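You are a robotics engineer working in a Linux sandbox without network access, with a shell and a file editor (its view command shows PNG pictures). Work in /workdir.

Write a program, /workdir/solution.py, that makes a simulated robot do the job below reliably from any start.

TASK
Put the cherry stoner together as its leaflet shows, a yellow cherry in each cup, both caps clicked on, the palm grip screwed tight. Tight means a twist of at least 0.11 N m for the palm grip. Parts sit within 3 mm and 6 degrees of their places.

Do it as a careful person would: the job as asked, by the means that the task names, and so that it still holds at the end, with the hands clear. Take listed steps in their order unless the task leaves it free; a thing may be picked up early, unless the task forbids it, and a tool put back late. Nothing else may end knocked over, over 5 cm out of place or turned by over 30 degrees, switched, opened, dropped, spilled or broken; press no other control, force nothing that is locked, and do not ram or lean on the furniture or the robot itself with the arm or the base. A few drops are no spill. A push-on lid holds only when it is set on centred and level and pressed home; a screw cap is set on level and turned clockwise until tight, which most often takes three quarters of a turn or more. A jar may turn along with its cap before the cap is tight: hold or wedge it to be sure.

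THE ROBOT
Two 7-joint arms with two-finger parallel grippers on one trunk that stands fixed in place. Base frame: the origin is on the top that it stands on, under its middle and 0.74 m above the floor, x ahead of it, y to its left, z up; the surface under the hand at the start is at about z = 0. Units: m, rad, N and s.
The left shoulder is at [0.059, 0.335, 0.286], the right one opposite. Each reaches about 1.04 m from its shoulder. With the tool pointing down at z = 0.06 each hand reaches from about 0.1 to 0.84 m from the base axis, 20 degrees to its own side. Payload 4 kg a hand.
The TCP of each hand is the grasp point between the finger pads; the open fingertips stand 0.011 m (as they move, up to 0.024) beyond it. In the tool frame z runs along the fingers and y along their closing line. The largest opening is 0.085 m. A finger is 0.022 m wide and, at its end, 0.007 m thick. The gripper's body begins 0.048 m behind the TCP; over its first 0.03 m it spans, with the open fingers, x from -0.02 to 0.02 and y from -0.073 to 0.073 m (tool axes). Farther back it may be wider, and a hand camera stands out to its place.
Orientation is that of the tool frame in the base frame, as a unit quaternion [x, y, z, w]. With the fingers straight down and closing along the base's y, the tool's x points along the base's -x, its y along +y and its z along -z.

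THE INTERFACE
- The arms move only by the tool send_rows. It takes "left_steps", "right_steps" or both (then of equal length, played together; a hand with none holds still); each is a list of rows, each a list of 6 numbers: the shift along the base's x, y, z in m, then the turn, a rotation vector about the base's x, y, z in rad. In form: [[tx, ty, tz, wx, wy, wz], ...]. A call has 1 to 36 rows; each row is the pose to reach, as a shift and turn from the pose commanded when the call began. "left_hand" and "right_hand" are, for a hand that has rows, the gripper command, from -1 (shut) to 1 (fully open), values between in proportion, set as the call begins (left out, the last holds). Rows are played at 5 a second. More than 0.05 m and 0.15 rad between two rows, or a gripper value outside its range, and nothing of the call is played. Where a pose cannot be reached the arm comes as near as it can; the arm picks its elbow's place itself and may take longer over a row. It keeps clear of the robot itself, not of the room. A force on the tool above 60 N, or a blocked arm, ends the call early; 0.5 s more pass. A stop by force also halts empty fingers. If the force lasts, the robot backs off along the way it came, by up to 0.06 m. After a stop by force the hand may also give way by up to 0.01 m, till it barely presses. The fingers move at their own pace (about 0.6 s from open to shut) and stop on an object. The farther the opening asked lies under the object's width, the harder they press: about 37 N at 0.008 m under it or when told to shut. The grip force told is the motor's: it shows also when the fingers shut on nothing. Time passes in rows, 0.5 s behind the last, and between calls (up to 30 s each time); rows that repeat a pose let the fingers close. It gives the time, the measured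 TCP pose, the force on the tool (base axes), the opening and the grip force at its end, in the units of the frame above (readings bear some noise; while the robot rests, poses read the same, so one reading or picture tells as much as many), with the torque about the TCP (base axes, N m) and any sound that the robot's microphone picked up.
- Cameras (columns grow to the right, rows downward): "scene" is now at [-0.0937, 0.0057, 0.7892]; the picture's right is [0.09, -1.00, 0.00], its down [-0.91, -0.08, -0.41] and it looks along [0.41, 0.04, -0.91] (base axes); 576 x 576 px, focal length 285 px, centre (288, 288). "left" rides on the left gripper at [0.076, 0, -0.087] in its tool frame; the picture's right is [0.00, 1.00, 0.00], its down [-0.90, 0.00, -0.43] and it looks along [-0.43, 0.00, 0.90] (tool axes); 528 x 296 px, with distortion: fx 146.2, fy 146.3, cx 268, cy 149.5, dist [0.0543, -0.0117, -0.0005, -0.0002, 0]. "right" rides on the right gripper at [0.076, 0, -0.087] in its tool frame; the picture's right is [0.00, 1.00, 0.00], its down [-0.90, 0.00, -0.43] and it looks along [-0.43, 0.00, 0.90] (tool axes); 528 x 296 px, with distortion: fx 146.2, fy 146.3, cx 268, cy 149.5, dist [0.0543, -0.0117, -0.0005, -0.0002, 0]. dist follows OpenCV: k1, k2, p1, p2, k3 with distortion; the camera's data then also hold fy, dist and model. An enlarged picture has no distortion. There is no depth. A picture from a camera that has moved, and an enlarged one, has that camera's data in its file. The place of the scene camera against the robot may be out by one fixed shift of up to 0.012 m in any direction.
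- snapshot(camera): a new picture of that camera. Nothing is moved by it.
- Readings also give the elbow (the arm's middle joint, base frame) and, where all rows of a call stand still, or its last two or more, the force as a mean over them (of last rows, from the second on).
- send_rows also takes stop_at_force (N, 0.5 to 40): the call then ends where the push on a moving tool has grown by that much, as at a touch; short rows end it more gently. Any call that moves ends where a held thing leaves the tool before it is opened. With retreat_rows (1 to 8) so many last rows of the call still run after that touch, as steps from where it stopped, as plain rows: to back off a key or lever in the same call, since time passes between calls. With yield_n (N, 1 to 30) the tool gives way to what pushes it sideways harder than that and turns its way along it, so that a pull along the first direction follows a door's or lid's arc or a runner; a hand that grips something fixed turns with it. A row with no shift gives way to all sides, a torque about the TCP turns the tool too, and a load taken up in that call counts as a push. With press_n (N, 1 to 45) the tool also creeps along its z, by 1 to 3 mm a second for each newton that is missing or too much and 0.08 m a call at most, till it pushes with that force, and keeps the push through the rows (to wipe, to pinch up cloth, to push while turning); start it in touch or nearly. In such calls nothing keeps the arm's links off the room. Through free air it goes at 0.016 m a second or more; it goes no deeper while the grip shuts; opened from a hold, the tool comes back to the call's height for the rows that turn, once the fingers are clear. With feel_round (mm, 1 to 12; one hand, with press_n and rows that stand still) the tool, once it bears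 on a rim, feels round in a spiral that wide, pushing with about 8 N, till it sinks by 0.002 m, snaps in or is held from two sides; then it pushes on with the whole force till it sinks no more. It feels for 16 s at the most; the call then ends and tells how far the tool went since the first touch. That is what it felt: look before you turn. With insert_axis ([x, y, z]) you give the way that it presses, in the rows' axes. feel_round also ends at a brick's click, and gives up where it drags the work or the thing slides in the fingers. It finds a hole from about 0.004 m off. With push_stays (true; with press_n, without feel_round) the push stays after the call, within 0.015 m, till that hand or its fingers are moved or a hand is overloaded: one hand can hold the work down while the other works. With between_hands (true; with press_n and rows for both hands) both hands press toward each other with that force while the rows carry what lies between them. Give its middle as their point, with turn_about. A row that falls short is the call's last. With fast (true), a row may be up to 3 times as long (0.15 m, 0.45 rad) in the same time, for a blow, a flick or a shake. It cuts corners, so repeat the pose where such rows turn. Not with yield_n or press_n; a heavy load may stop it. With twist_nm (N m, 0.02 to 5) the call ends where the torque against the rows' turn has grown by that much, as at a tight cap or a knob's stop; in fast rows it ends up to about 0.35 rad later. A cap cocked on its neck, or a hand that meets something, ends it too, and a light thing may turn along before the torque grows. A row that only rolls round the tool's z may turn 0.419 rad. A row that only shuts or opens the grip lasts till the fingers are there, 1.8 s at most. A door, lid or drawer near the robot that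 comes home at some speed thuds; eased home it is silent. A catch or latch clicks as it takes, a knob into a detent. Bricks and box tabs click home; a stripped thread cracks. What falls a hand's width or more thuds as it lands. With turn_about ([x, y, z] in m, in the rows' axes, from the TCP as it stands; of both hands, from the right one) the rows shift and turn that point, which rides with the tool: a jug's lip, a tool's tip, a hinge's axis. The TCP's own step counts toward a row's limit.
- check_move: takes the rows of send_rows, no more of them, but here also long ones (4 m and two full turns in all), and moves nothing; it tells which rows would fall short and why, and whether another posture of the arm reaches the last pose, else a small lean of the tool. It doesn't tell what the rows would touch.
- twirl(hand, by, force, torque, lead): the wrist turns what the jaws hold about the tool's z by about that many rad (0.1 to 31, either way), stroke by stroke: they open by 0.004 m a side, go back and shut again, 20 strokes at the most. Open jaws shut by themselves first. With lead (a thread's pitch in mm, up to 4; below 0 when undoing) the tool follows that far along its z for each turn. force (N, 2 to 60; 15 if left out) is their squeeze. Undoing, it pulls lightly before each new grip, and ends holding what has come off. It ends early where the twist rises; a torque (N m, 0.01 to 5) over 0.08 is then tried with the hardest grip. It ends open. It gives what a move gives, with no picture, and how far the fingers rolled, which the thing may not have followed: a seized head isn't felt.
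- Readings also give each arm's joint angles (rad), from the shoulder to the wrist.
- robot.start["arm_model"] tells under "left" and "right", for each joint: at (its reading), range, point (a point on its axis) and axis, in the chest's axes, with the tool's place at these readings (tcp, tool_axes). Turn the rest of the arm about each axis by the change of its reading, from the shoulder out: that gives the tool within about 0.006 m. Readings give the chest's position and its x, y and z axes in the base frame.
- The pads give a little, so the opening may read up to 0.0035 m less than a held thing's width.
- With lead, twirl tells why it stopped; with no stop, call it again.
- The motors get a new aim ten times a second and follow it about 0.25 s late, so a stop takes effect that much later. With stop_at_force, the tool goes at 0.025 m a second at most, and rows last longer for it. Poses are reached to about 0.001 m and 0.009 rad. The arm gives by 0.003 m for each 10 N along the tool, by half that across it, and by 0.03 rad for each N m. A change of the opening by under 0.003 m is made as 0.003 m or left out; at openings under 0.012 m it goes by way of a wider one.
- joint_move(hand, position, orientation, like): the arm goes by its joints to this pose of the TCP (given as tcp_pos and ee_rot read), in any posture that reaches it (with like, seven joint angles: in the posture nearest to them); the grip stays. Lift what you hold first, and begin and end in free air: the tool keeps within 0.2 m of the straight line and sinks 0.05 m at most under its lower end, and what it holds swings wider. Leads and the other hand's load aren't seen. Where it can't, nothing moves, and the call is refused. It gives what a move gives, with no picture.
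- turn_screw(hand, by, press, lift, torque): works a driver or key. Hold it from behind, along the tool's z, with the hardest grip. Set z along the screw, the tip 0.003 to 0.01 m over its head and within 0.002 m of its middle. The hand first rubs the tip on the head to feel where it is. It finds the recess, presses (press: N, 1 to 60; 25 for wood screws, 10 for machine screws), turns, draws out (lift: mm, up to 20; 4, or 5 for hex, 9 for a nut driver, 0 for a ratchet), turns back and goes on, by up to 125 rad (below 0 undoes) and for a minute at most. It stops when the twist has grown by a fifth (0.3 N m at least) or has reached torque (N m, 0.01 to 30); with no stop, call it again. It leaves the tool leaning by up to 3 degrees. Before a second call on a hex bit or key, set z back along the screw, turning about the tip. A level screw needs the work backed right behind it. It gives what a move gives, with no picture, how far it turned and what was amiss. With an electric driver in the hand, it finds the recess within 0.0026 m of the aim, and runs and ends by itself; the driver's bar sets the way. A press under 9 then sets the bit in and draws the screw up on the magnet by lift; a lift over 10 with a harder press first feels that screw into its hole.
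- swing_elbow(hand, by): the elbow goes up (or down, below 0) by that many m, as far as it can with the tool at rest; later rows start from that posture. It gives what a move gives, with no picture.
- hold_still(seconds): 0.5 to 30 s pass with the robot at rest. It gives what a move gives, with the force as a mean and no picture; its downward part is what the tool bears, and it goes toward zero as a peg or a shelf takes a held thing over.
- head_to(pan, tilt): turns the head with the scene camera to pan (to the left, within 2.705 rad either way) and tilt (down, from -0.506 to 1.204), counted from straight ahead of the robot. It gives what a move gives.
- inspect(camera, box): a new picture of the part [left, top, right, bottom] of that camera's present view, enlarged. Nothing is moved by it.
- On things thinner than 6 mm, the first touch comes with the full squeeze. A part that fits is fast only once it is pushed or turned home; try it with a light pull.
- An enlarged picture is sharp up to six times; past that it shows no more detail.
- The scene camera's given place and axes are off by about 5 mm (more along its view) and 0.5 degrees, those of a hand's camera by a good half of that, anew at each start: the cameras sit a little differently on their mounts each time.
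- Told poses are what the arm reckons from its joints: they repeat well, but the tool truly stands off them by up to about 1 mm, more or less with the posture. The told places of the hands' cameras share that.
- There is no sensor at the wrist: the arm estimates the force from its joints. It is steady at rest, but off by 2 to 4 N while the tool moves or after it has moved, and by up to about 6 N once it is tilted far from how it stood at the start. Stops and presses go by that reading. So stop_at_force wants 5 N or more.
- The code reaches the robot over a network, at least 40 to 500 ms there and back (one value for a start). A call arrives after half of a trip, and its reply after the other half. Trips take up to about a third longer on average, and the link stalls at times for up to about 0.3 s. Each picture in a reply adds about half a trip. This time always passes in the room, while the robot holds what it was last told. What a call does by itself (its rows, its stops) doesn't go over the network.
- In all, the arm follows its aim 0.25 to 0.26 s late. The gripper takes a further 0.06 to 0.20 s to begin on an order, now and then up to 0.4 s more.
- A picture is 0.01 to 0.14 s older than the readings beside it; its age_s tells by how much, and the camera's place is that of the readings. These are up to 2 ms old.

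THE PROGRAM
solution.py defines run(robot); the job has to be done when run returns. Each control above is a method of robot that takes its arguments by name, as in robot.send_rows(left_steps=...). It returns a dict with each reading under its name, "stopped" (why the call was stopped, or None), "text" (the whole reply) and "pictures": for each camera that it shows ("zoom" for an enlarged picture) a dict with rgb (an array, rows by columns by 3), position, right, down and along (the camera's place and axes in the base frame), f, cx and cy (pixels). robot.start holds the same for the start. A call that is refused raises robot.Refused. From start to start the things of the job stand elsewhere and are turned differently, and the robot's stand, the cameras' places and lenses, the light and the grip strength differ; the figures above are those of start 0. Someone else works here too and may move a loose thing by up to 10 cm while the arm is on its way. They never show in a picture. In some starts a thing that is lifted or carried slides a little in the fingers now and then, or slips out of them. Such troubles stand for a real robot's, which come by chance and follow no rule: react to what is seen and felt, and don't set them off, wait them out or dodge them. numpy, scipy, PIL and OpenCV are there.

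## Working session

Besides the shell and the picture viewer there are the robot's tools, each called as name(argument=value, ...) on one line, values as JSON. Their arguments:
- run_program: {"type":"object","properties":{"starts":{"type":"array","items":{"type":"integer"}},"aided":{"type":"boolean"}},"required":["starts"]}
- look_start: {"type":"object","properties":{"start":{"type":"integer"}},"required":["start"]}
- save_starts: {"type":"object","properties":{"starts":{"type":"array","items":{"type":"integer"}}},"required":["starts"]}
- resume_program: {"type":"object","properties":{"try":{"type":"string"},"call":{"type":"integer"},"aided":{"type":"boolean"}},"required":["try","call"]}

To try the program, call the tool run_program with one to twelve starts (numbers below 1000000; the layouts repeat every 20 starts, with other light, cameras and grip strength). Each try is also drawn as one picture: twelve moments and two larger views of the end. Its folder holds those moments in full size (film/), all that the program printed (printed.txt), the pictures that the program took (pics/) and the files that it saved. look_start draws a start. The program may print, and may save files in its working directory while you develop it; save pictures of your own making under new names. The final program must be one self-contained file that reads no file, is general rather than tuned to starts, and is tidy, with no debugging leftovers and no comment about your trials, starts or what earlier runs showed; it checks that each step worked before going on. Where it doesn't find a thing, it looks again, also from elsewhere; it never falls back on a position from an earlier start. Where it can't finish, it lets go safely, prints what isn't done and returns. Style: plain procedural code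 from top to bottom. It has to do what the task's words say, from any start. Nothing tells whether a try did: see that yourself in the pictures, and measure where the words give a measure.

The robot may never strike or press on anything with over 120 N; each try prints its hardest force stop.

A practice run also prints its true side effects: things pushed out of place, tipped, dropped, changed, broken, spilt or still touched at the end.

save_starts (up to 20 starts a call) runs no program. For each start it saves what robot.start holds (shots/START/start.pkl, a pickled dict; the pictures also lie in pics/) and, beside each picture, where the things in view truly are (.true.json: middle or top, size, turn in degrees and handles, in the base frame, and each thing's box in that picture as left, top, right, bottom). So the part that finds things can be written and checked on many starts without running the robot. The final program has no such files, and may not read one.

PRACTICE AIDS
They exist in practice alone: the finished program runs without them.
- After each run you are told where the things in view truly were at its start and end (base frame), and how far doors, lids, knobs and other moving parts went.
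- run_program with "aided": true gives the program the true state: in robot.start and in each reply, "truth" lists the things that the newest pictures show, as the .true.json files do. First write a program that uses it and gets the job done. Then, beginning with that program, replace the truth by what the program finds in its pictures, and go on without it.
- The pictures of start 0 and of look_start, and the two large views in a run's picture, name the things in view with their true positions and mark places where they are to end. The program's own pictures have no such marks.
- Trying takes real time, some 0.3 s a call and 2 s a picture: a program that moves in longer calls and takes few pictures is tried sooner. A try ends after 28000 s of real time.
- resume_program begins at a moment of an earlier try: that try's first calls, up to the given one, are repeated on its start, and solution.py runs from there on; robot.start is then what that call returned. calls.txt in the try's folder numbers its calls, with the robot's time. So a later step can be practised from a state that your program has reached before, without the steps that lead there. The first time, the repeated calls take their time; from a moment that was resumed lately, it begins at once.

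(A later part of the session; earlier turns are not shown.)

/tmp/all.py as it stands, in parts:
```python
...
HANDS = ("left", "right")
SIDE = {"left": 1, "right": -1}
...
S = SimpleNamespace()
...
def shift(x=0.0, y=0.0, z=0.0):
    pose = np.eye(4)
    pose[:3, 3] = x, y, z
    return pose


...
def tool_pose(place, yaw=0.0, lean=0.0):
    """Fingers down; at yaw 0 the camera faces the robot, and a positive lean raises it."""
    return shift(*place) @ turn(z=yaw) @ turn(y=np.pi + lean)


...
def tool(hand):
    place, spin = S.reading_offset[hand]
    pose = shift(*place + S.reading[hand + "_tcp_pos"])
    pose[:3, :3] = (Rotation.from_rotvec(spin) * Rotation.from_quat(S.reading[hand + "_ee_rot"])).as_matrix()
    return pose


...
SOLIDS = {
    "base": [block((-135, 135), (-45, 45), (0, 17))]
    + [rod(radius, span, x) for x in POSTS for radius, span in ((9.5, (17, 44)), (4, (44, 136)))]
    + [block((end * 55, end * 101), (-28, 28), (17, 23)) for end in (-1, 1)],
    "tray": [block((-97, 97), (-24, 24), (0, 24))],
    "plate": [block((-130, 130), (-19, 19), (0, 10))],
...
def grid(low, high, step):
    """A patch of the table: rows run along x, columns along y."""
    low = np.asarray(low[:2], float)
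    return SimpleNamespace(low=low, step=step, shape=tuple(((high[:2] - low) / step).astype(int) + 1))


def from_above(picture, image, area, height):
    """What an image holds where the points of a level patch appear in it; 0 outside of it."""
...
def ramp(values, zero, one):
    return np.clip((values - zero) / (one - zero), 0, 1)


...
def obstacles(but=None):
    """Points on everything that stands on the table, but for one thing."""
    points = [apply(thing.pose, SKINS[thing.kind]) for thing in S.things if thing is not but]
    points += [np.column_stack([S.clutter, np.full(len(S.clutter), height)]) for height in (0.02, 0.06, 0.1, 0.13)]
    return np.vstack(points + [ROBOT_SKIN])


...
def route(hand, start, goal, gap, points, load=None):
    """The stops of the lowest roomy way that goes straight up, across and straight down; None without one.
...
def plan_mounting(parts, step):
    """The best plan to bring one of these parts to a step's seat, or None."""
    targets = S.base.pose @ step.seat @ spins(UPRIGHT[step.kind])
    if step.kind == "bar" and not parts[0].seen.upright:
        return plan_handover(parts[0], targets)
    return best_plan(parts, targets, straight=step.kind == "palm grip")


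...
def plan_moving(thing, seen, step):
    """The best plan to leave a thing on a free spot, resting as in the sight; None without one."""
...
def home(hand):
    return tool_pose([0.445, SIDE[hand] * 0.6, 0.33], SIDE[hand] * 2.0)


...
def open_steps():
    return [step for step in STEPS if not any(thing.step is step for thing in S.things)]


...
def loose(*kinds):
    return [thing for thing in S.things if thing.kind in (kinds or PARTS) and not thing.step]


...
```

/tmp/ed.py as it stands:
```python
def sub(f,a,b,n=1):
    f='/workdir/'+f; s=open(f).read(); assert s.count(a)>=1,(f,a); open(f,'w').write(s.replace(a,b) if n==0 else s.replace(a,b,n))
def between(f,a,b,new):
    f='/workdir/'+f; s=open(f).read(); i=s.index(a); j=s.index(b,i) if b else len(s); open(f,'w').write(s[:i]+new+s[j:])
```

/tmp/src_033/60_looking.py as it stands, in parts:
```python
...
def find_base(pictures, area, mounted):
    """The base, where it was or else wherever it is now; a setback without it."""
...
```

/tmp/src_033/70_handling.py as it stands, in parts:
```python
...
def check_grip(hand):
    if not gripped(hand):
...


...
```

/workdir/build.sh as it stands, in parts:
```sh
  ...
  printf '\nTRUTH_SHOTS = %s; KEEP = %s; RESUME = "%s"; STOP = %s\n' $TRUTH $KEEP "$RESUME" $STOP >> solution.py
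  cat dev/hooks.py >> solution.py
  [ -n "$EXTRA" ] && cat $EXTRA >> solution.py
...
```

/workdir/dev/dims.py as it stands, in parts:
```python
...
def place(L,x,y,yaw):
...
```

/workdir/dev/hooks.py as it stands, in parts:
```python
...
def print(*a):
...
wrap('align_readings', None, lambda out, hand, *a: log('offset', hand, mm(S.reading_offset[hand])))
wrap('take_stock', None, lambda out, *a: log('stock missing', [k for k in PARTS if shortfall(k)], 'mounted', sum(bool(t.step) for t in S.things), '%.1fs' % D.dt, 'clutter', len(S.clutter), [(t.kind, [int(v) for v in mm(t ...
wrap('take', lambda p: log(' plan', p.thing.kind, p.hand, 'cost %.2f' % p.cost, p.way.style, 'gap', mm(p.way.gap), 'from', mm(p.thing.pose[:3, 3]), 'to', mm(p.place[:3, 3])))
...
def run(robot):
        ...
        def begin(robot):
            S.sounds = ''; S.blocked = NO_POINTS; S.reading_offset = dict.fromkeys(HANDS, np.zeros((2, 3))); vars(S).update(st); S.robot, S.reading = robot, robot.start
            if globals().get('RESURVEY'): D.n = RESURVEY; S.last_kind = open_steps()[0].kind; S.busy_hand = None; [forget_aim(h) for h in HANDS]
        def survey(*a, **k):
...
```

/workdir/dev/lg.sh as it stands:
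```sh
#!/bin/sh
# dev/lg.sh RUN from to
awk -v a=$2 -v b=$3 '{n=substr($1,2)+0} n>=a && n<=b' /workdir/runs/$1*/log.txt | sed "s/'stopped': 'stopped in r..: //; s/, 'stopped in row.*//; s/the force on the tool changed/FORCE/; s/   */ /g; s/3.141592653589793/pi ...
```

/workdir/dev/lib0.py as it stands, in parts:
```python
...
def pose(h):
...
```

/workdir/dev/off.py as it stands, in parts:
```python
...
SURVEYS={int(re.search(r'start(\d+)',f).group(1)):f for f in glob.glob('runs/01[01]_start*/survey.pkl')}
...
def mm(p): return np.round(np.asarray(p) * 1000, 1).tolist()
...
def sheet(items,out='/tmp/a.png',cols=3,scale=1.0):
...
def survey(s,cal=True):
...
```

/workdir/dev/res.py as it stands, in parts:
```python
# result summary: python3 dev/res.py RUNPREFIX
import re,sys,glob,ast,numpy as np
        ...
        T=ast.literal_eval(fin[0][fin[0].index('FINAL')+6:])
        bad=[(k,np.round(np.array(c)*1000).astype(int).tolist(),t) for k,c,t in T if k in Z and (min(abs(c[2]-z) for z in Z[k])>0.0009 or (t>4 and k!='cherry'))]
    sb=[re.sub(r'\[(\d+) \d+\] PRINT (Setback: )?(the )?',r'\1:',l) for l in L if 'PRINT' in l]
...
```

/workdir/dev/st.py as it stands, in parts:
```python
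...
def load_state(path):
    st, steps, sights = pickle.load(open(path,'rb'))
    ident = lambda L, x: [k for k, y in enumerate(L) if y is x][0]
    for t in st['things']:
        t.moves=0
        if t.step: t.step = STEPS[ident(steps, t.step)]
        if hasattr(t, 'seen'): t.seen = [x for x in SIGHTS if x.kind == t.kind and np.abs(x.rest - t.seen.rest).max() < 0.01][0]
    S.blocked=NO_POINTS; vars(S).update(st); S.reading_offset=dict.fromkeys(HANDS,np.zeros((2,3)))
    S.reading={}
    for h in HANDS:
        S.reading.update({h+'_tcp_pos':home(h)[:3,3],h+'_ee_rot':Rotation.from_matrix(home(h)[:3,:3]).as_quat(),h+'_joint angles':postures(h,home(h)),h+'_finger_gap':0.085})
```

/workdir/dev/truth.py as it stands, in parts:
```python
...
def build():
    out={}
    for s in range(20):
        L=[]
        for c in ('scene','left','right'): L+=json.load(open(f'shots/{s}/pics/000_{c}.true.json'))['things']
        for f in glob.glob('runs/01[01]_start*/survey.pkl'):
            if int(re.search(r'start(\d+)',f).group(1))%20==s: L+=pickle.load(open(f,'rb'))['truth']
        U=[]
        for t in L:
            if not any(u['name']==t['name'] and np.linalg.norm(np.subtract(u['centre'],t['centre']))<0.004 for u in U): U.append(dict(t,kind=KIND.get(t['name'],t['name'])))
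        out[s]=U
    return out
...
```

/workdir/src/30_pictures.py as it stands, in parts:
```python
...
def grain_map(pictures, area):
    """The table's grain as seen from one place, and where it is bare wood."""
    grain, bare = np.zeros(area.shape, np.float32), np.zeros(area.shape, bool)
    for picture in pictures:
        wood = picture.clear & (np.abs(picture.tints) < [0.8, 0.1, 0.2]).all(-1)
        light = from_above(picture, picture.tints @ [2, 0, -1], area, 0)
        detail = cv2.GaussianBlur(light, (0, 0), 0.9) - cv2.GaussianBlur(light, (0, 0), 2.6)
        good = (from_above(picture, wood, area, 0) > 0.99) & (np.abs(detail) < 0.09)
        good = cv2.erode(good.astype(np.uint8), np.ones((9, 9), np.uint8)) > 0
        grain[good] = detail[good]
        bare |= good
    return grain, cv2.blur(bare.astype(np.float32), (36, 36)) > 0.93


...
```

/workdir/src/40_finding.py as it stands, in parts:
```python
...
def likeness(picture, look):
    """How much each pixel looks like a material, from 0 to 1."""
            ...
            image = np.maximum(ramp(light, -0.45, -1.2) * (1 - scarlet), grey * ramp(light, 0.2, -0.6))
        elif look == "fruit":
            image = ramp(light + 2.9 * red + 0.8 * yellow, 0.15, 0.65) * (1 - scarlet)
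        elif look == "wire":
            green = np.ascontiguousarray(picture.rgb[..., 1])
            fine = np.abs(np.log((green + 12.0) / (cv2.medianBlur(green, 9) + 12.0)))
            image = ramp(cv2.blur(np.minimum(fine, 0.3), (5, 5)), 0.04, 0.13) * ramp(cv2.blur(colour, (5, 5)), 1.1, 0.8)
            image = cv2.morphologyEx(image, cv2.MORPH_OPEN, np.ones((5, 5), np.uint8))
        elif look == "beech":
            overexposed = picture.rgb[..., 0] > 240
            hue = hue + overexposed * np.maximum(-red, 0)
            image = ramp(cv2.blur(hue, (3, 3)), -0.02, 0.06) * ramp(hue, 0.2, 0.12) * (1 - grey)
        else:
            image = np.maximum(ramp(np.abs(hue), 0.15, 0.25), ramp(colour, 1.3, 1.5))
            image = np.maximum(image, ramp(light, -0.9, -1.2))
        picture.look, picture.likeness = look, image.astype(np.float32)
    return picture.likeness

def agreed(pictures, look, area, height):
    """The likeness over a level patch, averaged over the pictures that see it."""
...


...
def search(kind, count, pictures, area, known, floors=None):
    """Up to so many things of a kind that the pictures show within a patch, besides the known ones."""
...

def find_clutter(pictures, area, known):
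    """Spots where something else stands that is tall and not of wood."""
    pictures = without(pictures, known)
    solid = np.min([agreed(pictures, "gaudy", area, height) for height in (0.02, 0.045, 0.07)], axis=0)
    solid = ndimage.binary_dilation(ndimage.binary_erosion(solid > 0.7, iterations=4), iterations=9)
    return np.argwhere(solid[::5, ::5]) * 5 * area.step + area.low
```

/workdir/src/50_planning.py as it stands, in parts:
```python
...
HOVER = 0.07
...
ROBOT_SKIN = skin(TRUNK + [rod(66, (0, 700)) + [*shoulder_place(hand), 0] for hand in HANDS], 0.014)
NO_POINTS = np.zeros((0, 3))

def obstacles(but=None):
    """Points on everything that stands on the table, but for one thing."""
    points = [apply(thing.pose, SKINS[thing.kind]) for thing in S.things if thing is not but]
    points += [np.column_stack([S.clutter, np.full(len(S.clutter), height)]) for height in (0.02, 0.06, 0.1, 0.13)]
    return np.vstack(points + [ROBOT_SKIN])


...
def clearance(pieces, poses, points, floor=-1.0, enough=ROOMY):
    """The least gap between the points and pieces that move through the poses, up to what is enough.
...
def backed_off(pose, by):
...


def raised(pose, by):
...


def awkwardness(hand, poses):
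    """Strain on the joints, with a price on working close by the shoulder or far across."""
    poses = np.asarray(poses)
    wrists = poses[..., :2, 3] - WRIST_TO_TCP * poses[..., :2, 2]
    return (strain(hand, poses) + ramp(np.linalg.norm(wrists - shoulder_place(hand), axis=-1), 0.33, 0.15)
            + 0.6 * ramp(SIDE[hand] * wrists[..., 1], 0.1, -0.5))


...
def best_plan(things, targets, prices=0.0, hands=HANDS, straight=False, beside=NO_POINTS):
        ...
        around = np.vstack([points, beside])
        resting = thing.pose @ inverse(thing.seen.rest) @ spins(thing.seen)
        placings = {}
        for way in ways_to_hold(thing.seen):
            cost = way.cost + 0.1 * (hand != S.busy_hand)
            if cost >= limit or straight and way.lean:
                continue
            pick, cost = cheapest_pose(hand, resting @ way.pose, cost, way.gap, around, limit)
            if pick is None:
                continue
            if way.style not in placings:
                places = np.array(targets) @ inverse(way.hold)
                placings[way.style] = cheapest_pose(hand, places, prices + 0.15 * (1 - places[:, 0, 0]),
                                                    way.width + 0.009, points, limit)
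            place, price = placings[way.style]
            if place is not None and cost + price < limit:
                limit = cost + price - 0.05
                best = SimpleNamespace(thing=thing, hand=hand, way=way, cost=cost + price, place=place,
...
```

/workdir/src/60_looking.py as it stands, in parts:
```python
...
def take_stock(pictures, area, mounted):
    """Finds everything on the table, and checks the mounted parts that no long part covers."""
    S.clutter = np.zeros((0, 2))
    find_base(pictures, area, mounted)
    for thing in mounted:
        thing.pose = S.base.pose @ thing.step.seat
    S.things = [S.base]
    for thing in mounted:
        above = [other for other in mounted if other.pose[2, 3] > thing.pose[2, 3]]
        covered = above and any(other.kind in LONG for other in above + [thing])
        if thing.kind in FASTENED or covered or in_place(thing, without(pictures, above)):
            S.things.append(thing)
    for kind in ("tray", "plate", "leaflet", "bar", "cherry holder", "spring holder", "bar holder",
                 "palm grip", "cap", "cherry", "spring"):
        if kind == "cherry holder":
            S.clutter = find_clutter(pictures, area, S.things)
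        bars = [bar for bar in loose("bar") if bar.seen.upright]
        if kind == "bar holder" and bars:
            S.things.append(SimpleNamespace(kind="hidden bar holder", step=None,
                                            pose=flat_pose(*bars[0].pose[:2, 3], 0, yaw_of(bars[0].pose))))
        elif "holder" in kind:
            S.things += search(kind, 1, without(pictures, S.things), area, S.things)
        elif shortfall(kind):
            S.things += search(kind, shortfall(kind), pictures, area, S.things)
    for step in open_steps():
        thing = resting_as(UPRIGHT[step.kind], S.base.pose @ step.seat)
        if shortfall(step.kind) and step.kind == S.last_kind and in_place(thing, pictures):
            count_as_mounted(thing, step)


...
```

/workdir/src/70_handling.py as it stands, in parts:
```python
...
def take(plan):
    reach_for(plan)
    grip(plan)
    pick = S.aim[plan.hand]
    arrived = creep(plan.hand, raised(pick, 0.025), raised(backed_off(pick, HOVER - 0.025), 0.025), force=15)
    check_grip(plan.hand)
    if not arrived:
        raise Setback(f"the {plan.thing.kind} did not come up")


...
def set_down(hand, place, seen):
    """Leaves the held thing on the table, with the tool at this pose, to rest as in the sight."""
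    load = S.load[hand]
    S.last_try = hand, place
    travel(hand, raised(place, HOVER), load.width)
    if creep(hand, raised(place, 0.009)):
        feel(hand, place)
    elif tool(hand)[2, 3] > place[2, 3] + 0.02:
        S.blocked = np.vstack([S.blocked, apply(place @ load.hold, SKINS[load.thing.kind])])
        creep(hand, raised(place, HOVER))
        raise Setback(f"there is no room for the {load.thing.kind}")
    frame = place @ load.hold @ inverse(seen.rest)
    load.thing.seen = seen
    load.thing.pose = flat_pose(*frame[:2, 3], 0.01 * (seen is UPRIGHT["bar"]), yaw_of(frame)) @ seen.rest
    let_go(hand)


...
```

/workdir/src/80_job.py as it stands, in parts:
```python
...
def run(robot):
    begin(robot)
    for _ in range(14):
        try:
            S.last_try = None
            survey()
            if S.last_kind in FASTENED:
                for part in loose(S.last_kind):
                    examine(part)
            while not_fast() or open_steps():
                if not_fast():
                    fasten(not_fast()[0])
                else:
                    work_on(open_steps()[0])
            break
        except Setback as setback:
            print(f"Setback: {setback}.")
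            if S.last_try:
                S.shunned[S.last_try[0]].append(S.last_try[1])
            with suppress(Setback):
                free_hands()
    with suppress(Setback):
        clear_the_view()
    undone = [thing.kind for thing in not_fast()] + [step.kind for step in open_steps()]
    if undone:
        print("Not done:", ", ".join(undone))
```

```bash
cd /workdir && sh dev/lg.sh 034_start107 48 61 150 | grep -v "hand=1.0"; sh dev/lg.sh 034_start107 110 126 150 | grep -v "hand=1.0"; sh dev/lg.sh 034_start114 304 314 150; sh dev/lg.sh 034_start114 363 410 170 | grep -v "hand=1.0"
```

```text
[48 27] offset left [[0.8, -0.3, 0.8], [0.9, 0.5, 0.2]]
[48 27] offset right [[-0.3, 0.4, -0.8], [1.0, 0.8, 1.0]]
[48 27] calibrate None 4.3s
[48 27] stock missing [] mounted 0 32.6s clutter 133 [('base', [358, -20, 0], 1.73), ('tray', [481, 259, 0], 1.62), ('plate', [253, -19, 0], 1.83), ('
[48 27] WORK tray [0.0, 0.0, 17.0]
[49 62] rows left 22 hand=0.55 -> [357.8, -21.2, 186.3] gap 66.3 F [-0.3, 1.5, -0.1] 
[51 62] confirm base match 0.94 moved [1.1, 0, 0.0] turned [0.0, 0.0, 0.0] (2 pics to #42)
[51 62] plan tray left cost 0.37 (0, 0, 0) gap 66.0 from [481.8, 259.3, 0.0] to [358.1, -20.2, 43.7]
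[52 65] rows left 11 hand=0.55 -> [481.7, 260.0, 145.0] gap 66.3 F [0.0, -0.3, 1.4] 
[53 68] rows left 2 stop=8.0 -> [481.0, 259.2, 96.4] gap 66.3 F [-1.0, -0.4, 1.0] 
[55 68] confirm tray match 0.93 moved [-0.7, 0.0, -0.5] turned [0, 0, -0.1] (2 pics to #44)
[56 71] rows left 3 stop=8.0 -> [481.4, 259.0, 27.0] gap 66.3 F [0.0, 2.5, 0.4] 
[58 71] confirm tray match 0.94 moved [-0.1, 0, -0.3] turned [0, 0, 0] (2 pics to #46)
[59 73] rows left 1 hand=-1.0 -> [481.3, 259.1, 27.1] gap 48.1 F [0.1, 0.7, 1.0] 
[60 76] rows left 2 stop=15 -> [481.4, 259.9, 84.6] gap 25.3 F [0.5, 1.1, -0.6] {the held thing left the tool; '
[60 76] PRINT Setback: the tray has slipped.
[61 80] rows left 16 -> [487.7, 271.9, 100.0] gap 0.0 F [-0.7, 0.0, -0.2] 
[113 113] confirm base match 0.86 moved [-0.1, -0.1, -0.4] turned [0, 0, 0] (40 pics to #86)
[113 113] stock missing [] mounted 0 27.4s clutter 132 [('base', [358, -20, 0], 1.73), ('tray', [482, 258, 0], 1.57), ('plate', [253, -19, 0], 1.82), 
[113 113] WORK tray [0.0, 0.0, 17.0]
[114 145] rows left 22 hand=0.55 -> [357.9, -21.2, 185.7] gap 65.9 F [0.7, 1.1, -0.5] 
[116 145] confirm base match 0.95 moved [1.4, 0, 0.0] turned [0.0, 0.0, 0.1] (2 pics to #88)
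[116 145] plan tray left cost 0.37 (0, 0, 0) gap 66.0 from [482.6, 258.1, 0.0] to [358.0, -20.3, 43.7]
[117 151] rows left 27 hand=0.55 -> [482.6, 258.5, 99.8] gap 65.9 F [1.2, 0.9, 1.0] sw -0.20 
[118 152] rows left 1 stop=8.0 -> [482.9, 258.3, 96.0] gap 65.9 F [0.5, 0.6, -0.2] sw -0.20 
[120 152] confirm tray match 0.90 moved [-0.4, -0.3, -0.7] turned [0.0, 0, 0.0] (2 pics to #90)
[121 156] rows left 3 stop=8.0 -> [482.9, 257.5, 26.6] gap 65.9 F [1.9, -0.1, 2.1] sw -0.19 
[123 156] confirm tray match 0.94 moved [0.3, 0.3, -0.5] turned [0.0, 0.0, 0.3] (2 pics to #92)
[124 157] rows left 1 hand=-1.0 -> [481.9, 257.3, 27.1] gap 48.1 F [2.5, 0.9, 1.0] sw -0.19 
[125 161] rows left 2 stop=15 -> [482.3, 258.1, 97.1] gap 38.0 F [0.3, 0.6, -0.5] sw -0.20 
[125 161] PRINT Setback: the tray has slipped.
[126 161] rows left 16 -> [482.0, 258.0, 96.2] gap 0.0 F [0.3, 1.6, 0.2] sw -0.20 {the held thing left the tool; '
[304 532] rows right 2 stop=8.0 -> [356.5, -19.6, 201.2] gap 33.6 F [1.3, 0.9, 0.4] 
[307 532] in_place True bar match 0.58 moved [-0.2, -1.7, 1.6] turned [0.0, 0.0, 0.0] (3 pics to #163)
[307 532] WORK cap [-116.0, 0.0, 123.0]
[307 532] plan cap right cost 0.05 (0, 0, 0) gap 36.0 from [522.1, -47.0, 0] to [356.4, -135.7, 152.9]
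[308 539] rows right 16 hand=-0.15 -> [523.0, -47.5, 100.2] gap 36.9 F [-0.3, -0.2, 0.3] 
[309 539] confirm cap match 0.70 moved [-1.1, 0.5, -0.1] turned [0.0, 0, 0.0] (1 pics to #164)
[310 543] rows right 3 stop=8.0 -> [521.0, -45.6, 30.0] gap 36.3 F [-0.1, 0.5, -0.3] 
[311 543] confirm cap match 0.72 moved [-0.1, 0.1, -0.2] turned [0.0, 0, 0.0] (1 pics to #165)
[312 545] rows right 1 hand=-1.0 -> [521.1, -45.8, 29.8] gap 18.0 F [-0.2, 0.3, -0.3] 
[313 545] grip cap match 0.64 moved [-0.1, -0.2, 0] turned [0, 0, 0.0] (1 pics to #166)
[314 548] rows right 2 stop=15 -> [520.7, -46.8, 92.3] gap 0.0 F [0.3, 0.4, -1.7] {the held thing left the tool; '
[314 548] PRINT Setback: the cap has slipped.
[365 596] confirm base match 0.89 moved [-1.0, -0.7, -3.8] turned [0.0, 0, 0] (40 pics to #206)
[365 596] in_place True bar match 0.86 moved [1.1, 0.8, -0.7] turned [0.0, 0.0, 0.0] (40 pics to #206)
[365 596] stock missing [] mounted 11 12.7s clutter 124 [('base', [355, -20, 0], 1.72), ('leaflet', [556, -19, 0], 1.25), ('cherry holder', [317, 240, 0], 1.26), ('spring
[365 596] EXAMINE cap [519.4, -103.5, 9.0, -50.0, 79.6, 50.0]
[372 633] rows right 2 stop=8.0 -> [565.1, -38.3, 198.9] gap 85.2 F [-0.2, 0.6, -0.1] 
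[375 641] rows right 2 stop=8.0 -> [583.4, -131.5, 198.4] gap 85.2 F [0.1, 0.6, 0.3] 
[376 641] examined [518.8, -102.9, 9.0, -49.7, 79.7, 49.7] 
[376 641] EXAMINE cap [425.2, -73.9, 0, 0.0, 0.0, 0]
[385 664] examined [424.9, -73.9, 0, 0.0, 0.0, 0.0] 
[385 664] WORK cap [-116.0, 0.0, 123.0]
[385 664] plan cap right cost 0.74 (0, -12, 0) gap 36.0 from [424.9, -73.9, 0] to [358.9, -136.4, 152.5]
[386 668] rows right 7 hand=-0.15 -> [442.2, -78.6, 99.7] gap 36.3 F [0.2, -0.2, -0.3] 
[387 669] rows right 1 stop=8.0 -> [442.9, -78.7, 98.0] gap 36.3 F [0.2, -0.2, -1.1] 
[388 669] confirm cap match 0.81 moved [0.4, -0.1, 0] turned [0.0, 0, 0.0] (1 pics to #215)
[389 673] rows right 3 stop=8.0 -> [428.7, -75.6, 29.0] gap 36.3 F [0.2, 0.5, -1.1] 
[390 673] confirm cap match 0.68 moved [0.6, -0.1, 0.1] turned [0, 0, 0.0] (1 pics to #216)
[391 674] rows right 1 hand=-1.0 -> [428.9, -75.6, 29.4] gap 17.7 F [0.3, 0.4, -0.8] 
[392 674] grip cap match 0.65 moved [0.8, -0.2, -0.1] turned [0, 0, 0] (1 pics to #217)
[393 678] rows right 2 stop=15 -> [437.7, -77.3, 99.0] gap 17.7 F [0.9, 0.0, -1.1] 
[394 681] rows right 7 -> [357.6, -137.2, 202.3] gap 17.7 F [1.1, 1.0, -1.1] 
[396 681] load cap match 0.69 moved [0.0, 0.1, -1.5] turned [0.0, 0.0, 0.0] (2 pics to #219) 
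[398 681] confirm base match 0.96 moved [1.5, 0.2, 0] turned [0, 0.0, 0.1] (2 pics to #221)
[399 684] rows right 2 stop=8.0 -> [359.7, -136.5, 173.8] gap 17.7 F [0.4, 0.7, -1.7] 
[401 684] load cap match 0.44 moved [0, -0.1, -1.2] turned [0, 0.0, 0] (2 pics to #223) 
[401 684] feel to [359.9, -136.2, 155.1]
[402 688] rows right 13 stop=6.0 -> [360.6, -135.6, 155.6] gap 17.7 F [3.8, 0.3, -0.1] 
[403 690] rows right 1 stop=20 -> [361.3, -135.6, 149.4] gap 17.7 F [0.7, 0.9, 16.7] {'heard': 'snap'}
[404 691] rows right 1 hand=-0.36 -> [361.2, -135.6, 149.3] gap 27.3 F [1.0, 0.8, -0.9] 
[405 695] rows right 2 stop=8.0 -> [374.2, -135.7, 211.0] gap 27.3 F [1.1, 0.5, -1.2] 
[405 695] WORK cap [116.0, 0.0, 123.0]
[405 695] plan cap right cost 1.42 (0, 0, 0) gap 38.0 from [518.8, -102.9, 9.0] to [504.0, -320.4, 26.8]
[406 732] rows right 27 hand=-0.11 -> [523.2, -94.0, 99.6] gap 38.4 F [0.5, 0.0, -0.5] 
[407 732] rows right 1 stop=8.0 -> [523.5, -94.0, 97.1] gap 38.4 F [0.6, 0.0, -0.8] 
[408 732] confirm cap match 0.72 moved [0.1, 0.3, -0.1] turned [0.0, 0, 0.0] (1 pics to #224)
[409 736] rows right 3 stop=8.0 -> [523.2, -94.1, 26.2] gap 38.4 F [-0.3, 1.3, 0.6] 
[410 738] rows right 1 hand=-1.0 -> [523.1, -93.7, 26.4] gap 24.3 F [-0.5, 1.2, 0.3] 
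```

```bash
cd /workdir && cat > /tmp/t.py <<'E'
exec(open('/workdir/dev/off.py').read())
print(sorted(SURVEYS))
items=[]
for s in (21,25,26,38):
    if s not in SURVEYS: continue
    views=survey(s); area=grid([-0.15,-0.8],np.array([0.9,0.8]),0.004)
    im=np.zeros(area.shape+(3,),np.float32)
    for p in views[0]:
        m=from_above(p,p.clear,area,0)>0.5
        im[m]=from_above(p,p.rgb,area,0)[m]
    im=im.astype(np.uint8)
    for x in (0.65,0.7,0.75): im[int((x+0.15)/0.004),::4]=(255,0,255)
    items.append((s,im[::-1,::-1]))
sheet(items,cols=2,scale=1.5)
E
python3 /tmp/t.py
```

```text
[20, 21, 22, 23, 24, 25, 26, 27, 28, 29, 30, 31, 32, 33, 34, 35, 36, 37, 38, 39, 46]
```

View /tmp/a.png

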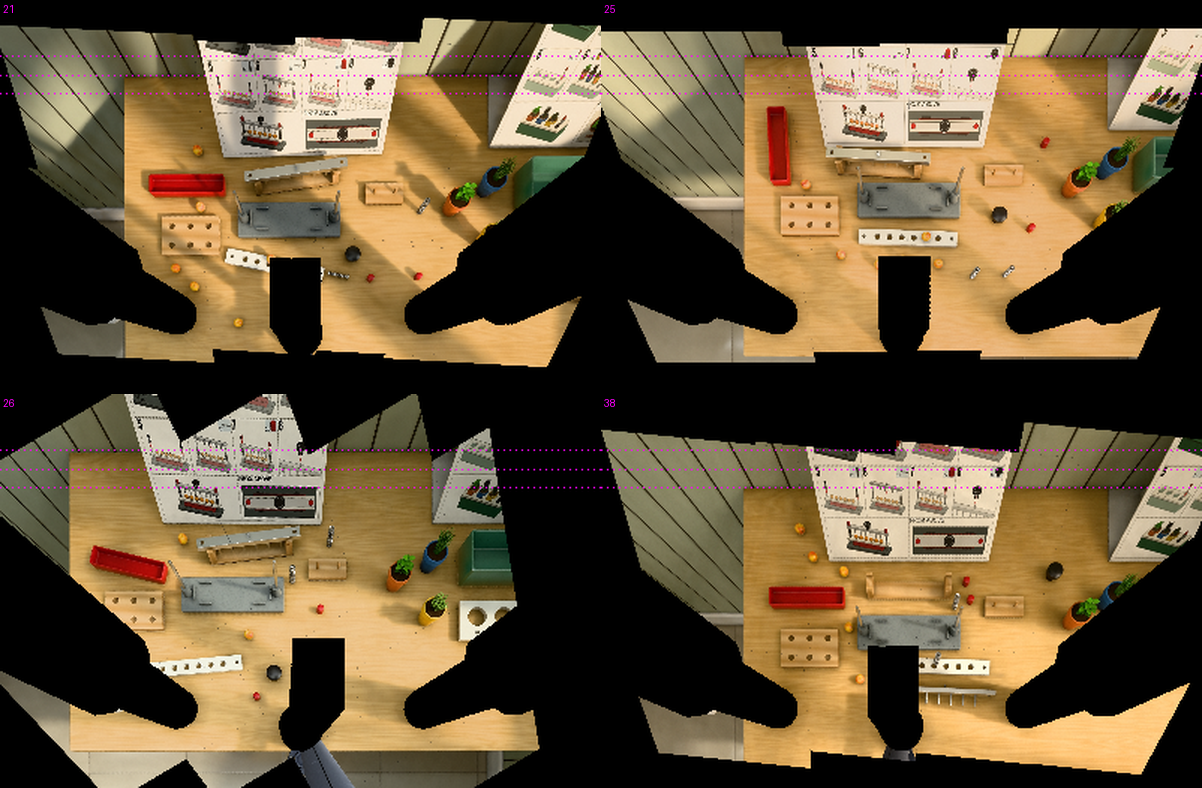

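```bash
cd /workdir && python3 - <<'E'
exec(open('/tmp/ed.py').read())
sub('src/40_finding.py','''        elif look == "beech":
''','''        elif look == "wood":
            image = (np.abs(picture.tints) < [0.8, 0.1, 0.2]).all(-1)
        elif look == "beech":
''')
sub('src/30_pictures.py','''        wood = picture.clear & (np.abs(picture.tints) < [0.8, 0.1, 0.2]).all(-1)
        light = from_above''','''        wood = picture.clear * likeness(picture, "wood")
        light = from_above''')
sub('src/40_finding.py','''def find_clutter(''','''def find_wall(pictures, area):
    """How far ahead the wooden top ends."""
    rows = np.flatnonzero((agreed(pictures, "wood", area, 0) > 0.5).sum(1) > 15)
    return area.low[0] + area.step * (rows[-1] if len(rows) else area.shape[0])


def find_clutter(''')
sub('src/60_looking.py','''    S.clutter = np.zeros((0, 2))
    find_base(''','''    S.clutter, S.wall = np.zeros((0, 2)), find_wall(pictures, area)
    find_base(''')
sub('src/50_planning.py','''NO_POINTS =''','''WALL = np.mgrid[0:1, -0.8:0.8:0.03, 0.02:0.7:0.03].reshape(3, -1).T
NO_POINTS =''')
sub('src/50_planning.py','''    """Points on everything that stands on the table, but for one thing."""''','''    """Points on the robot, the wall and everything that stands on the table, but for one thing."""''')
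sub('src/50_planning.py','''points + [ROBOT_SKIN])''','''points + [ROBOT_SKIN, WALL + [S.wall, 0, 0]])''')
sub('src/50_planning.py','''def awkwardness(''','''def lifted(pick):
    """Where the tool goes with a thing that it has picked up: first straight up, then back along itself."""
    return raised(backed_off(pick, HOVER - 0.025), 0.025)


def awkwardness(''')
sub('src/50_planning.py','''            if pick is None:
''','''            if pick is None or clearance(SOLIDS[thing.kind], [lifted(pick) @ way.hold], ROBOT_SKIN) < 0.003:
''')
sub('src/70_handling.py','''raised(backed_off(pick, HOVER - 0.025), 0.025), force=15)''','''lifted(pick), force=15)''')
sub('src/70_handling.py','''    elif tool(hand)[2, 3] > place[2, 3] + 0.02:
''','''    elif tool(hand)[2, 3] > place[2, 3] + 0.02:
        check_grip(hand)
''')
sub('src/80_job.py','''    S.blocked = NO_POINTS
''','''    S.blocked, S.clutter, S.wall = NO_POINTS, np.zeros((0, 2)), 1.0
''')
sub('src/80_job.py','range(14)','range(20)')
sub('dev/hooks.py',"S.blocked = NO_POINTS;","S.blocked = NO_POINTS; S.wall = 0.75;")
sub('dev/hooks.py',"'clutter', len(S.clutter),","'clutter', len(S.clutter), 'wall %.3f' % S.wall,")
sub('dev/st.py',"S.blocked=NO_POINTS;","S.blocked=NO_POINTS; S.wall=0.75;")
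E
cat > /tmp/t.py <<'E'
exec(open('/workdir/dev/off.py').read())
from multiprocessing import Pool
def one(s):
    views=survey(s,os.path.exists(f'/workdir/dev/mounts/mount{s}.pkl')); S.clutter=np.zeros((0,2))
    b=search("base", 1, views[0], grid([0.1, -0.45], np.array([0.65, 0.45]), 0.002), [])[0]
    c=np.clip(b.pose[1,3],-.2,.2); area=grid([-0.04, c - 0.6], np.array([0.76, c + 0.56]), 0.002)
    P=sum(views,[]); rows=(agreed(P,"wood",area,0)>0.5).sum(1); w=find_wall(P,area); i=int((w+0.04)/0.002)
    return s,round(b.pose[0,3]+0.392,3),round(w,3),rows[i-9:i+6:3].tolist(),int(rows[250:i-10].min())
with Pool(4) as p:
    for r in p.map(one,sorted(SURVEYS)): print(r)
E
nproc; python3 /tmp/t.py
```

```text
2
(20, np.float64(0.749), np.float64(0.744), [100, 102, 17, 98, 0], 162)
(21, np.float64(0.698), np.float64(0.698), [57, 50, 48, 25, 0], 60)
(22, np.float64(0.749), np.float64(0.748), [123, 89, 26, 53, 0], 126)
(23, np.float64(0.751), np.float64(0.726), [94, 68, 12, 16, 4], 53)
(24, np.float64(0.749), np.float64(0.746), [58, 45, 1, 55, 0], 76)
(25, np.float64(0.75), np.float64(0.748), [115, 96, 59, 45, 0], 126)
(26, np.float64(0.748), np.float64(0.73), [115, 59, 31, 17, 0], 83)
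(27, np.float64(0.749), np.float64(0.748), [58, 26, 1, 43, 0], 50)
(28, np.float64(0.75), np.float64(0.746), [6, 0, 2, 27, 0], 0)
(29, np.float64(0.748), np.float64(0.746), [27, 25, 10, 57, 0], 53)
(30, np.float64(0.748), np.float64(0.744), [28, 7, 1, 16, 0], 22)
(31, np.float64(0.749), np.float64(0.746), [33, 17, 1, 45, 0], 45)
(32, np.float64(0.749), np.float64(0.748), [101, 72, 15, 27, 0], 114)
(33, np.float64(0.7), np.float64(0.68), [39, 21, 22, 17, 1], 42)
(34, np.float64(0.749), np.float64(0.726), [78, 41, 16, 26, 4], 57)
(35, np.float64(0.698), np.float64(0.66), [34, 17, 22, 25, 3], 23)
(36, np.float64(0.75), np.float64(0.716), [34, 26, 27, 16, 2], 47)
(37, np.float64(0.749), np.float64(0.724), [74, 41, 18, 22, 4], 58)
(38, np.float64(0.649), np.float64(0.646), [41, 33, 2, 57, 0], 64)
(39, np.float64(0.749), np.float64(0.732), [82, 48, 37, 25, 1], 104)
(46, np.float64(0.748), np.float64(0.748), [38, 33, 6, 19, 0], 47)
```

```bash
cd /workdir && cat > /tmp/t.py <<'E'
exec(open('/workdir/dev/off.py').read())
from multiprocessing import Pool
def one(s):
    views=survey(s,os.path.exists(f'/workdir/dev/mounts/mount{s}.pkl')); S.clutter=np.zeros((0,2))
    b=search("base", 1, views[0], grid([0.1, -0.45], np.array([0.65, 0.45]), 0.002), [])[0]
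    c=np.clip(b.pose[1,3],-.2,.2); area=grid([-0.04, c - 0.6], np.array([0.8, c + 0.56]), 0.002)
    w=b.pose[0,3]+0.392; i=int((w+0.04)/0.002); out=[]
    for P in (views[0],sum(views,[])):
        tot=0;n=0.2
        for p in P:
            light, red, yellow = cv2.split(p.tints)
            colour = 1 + (red + 0.5 * yellow) / float(p.wood[1] + 0.5 * p.wood[2])
            tot=tot+from_above(p,ramp(colour,0.6,0.8)*p.clear,area,0); n=n+from_above(p,p.clear,area,0)
        rows=(tot/n>0.5).sum(1); out+=[int(rows[250:i-4].min()),int(rows[i+4:].max())]
    return s,out
with Pool(2) as p:
    print(p.map(one,sorted(SURVEYS)))
E
python3 /tmp/t.py
```

```text
[(20, [241, 18, 225, 8]), (21, [239, 96, 233, 75]), (22, [244, 17, 228, 9]), (23, [245, 19, 222, 13]), (24, [244, 15, 223, 9]), (25, [228, 30, 210, 27]), (26, [245, 18, 143, 3]), (27, [245, 16, 212, 7]), (28, [243, 134, 241, 105]), (29, [236, 19, 209, 43]), (30, [245, 24, 217, 8]), (31, [235, 9, 219, 55]), (32, [243, 14, 230, 8]), (33, [242, 47, 229, 47]), (34, [246, 20, 225, 6]), (35, [245, 42, 230, 40]), (36, [245, 17, 216, 7]), (37, [245, 35, 216, 11]), (38, [238, 72, 223, 15]), (39, [245, 20, 221, 8]), (46, [245, 18, 203, 5])]
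```

```bash
cd /workdir && sed -i 's/ramp(colour,0.6,0.8)\*p.clear/ramp(red,-0.12,-0.06)*ramp(colour,0.6,0.8)*p.clear/' /tmp/t.py && python3 /tmp/t.py; sed -i 's/ramp(red,-0.12,-0.06)\*ramp(colour,0.6,0.8)\*p.clear/ramp(red,-0.12,-0.06)*p.clear/' /tmp/t.py && python3 /tmp/t.py
```

```text
[(20, [240, 16, 225, 6]), (21, [234, 76, 232, 24]), (22, [244, 16, 228, 6]), (23, [244, 13, 222, 5]), (24, [244, 15, 223, 9]), (25, [226, 26, 210, 20]), (26, [243, 15, 143, 3]), (27, [245, 15, 212, 4]), (28, [236, 25, 230, 16]), (29, [235, 13, 208, 42]), (30, [244, 20, 216, 6]), (31, [234, 7, 219, 53]), (32, [243, 12, 230, 6]), (33, [239, 34, 228, 20]), (34, [244, 15, 223, 4]), (35, [244, 13, 229, 29]), (36, [244, 14, 215, 5]), (37, [243, 22, 216, 6]), (38, [236, 69, 222, 15]), (39, [245, 13, 221, 4]), (46, [244, 14, 203, 5])]
[(20, [243, 18, 226, 6]), (21, [241, 83, 234, 26]), (22, [245, 18, 228, 7]), (23, [244, 13, 222, 6]), (24, [244, 17, 223, 11]), (25, [227, 32, 213, 28]), (26, [243, 18, 145, 3]), (27, [246, 17, 217, 5]), (28, [239, 32, 230, 18]), (29, [238, 18, 211, 50]), (30, [244, 25, 218, 8]), (31, [237, 7, 219, 59]), (32, [243, 12, 230, 6]), (33, [240, 38, 229, 22]), (34, [245, 24, 223, 6]), (35, [244, 20, 229, 32]), (36, [245, 28, 217, 9]), (37, [244, 24, 216, 10]), (38, [239, 73, 222, 18]), (39, [245, 14, 221, 5]), (46, [245, 19, 203, 6])]
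```

```bash
cd /workdir && python3 - <<'E'
exec(open('/tmp/ed.py').read())
sub('src/40_finding.py','''            image = (np.abs(picture.tints) < [0.8, 0.1, 0.2]).all(-1)
''','''            image = ramp(red, -0.12, -0.06)
''')
sub('src/30_pictures.py','''        wood = picture.clear * likeness(picture, "wood")
''','''        wood = picture.clear & (np.abs(picture.tints) < [0.8, 0.1, 0.2]).all(-1)
''')
sub('src/40_finding.py','.sum(1) > 15)','.sum(1) * area.step > 0.2)')
E
cat > /tmp/t.py <<'E'
exec(open('/workdir/dev/off.py').read()); exec(open('/workdir/dev/st.py').read())
from multiprocessing import Pool
def one(s):
    views=survey(s,os.path.exists(f'/workdir/dev/mounts/mount{s}.pkl')); S.clutter=np.zeros((0,2))
    b=search("base", 1, views[0], grid([0.1, -0.45], np.array([0.65, 0.45]), 0.002), [])[0]
    c=np.clip(b.pose[1,3],-.2,.2); area=grid([-0.04, c - 0.6], np.array([0.76, c + 0.56]), 0.002)
    return s,int(1000*(find_wall(sum(views,[]),area)-b.pose[0,3]))
with Pool(2) as p: print(p.map(one,sorted(SURVEYS)))
load_state('runs/034_start104/state0403.pkl')
bar=loose('bar')[0]; step=open_steps()[0]
t=time.time(); p=plan_mounting([bar],step); print(time.time()-t,p)
p=plan_moving(bar,bar.seen,step); print(time.time()-t,p.hand,p.way.style,p.cost)
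print(route(p.hand,lifted(bar.pose@p.grasp),raised(p.place,HOVER),0.012,obstacles(but=bar),('bar',p.way.hold)) is not None)
load_state('runs/034_start114/state0549.pkl')
for h in HANDS:
  for yaw in (-0.8, 0.7, 2.2, 3.7):
    g=tool_pose(np.array([.626,-.291,.199]), SIDE[h] * yaw) @ shift(x=0.07)
    print(h,yaw,mm(g[:3,3]),route(h,home(h),g,0.085,obstacles()) is not None)
E
python3 /tmp/t.py
```

```text
[(20, 387), (21, 391), (22, 388), (23, 387), (24, 389), (25, 390), (26, 388), (27, 389), (28, 388), (29, 391), (30, 387), (31, 389), (32, 386), (33, 388), (34, 389), (35, 389), (36, 390), (37, 388), (38, 389), (39, 387), (46, 391)]
0.03368544578552246 None
5.306680202484131 right (32, 12, 0) 1.7120594968068517
True
left -0.8 [577.2, -240.8, 199.0] False
left 0.7 [572.5, -336.1, 199.0] True
left 2.2 [667.2, -347.6, 199.0] False
left 3.7 [685.4, -253.9, 199.0] False
right -0.8 [577.2, -341.2, 199.0] True
right 0.7 [572.5, -245.9, 199.0] True
right 2.2 [667.2, -234.4, 199.0] True
right 3.7 [685.4, -328.1, 199.0] False
```

```bash
cd /workdir && python3 - <<'E'
exec(open('/tmp/ed.py').read())
sub('src/50_planning.py','''WALL = np.mgrid[0:1, -0.8:0.8:0.03, 0.02:0.7:0.03].reshape(3, -1).T
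''','''WALL = np.array(list(itertools.product([-0.02], np.arange(-0.8, 0.8, 0.03), np.arange(0.02, 0.7, 0.03))))
''')
sub('dev/res.py',"(t>4 and k!='cherry')","(t>4 and k!='cherry' and not (k=='spring' and t>176))")
E
./build.sh dev TRUTH=0 STOP=12; df -h /workdir | tail -1; du -sh runs
```

```text
1935 solution.py
/dev/vda        252G   16G   66G  20% /
15G	runs
```

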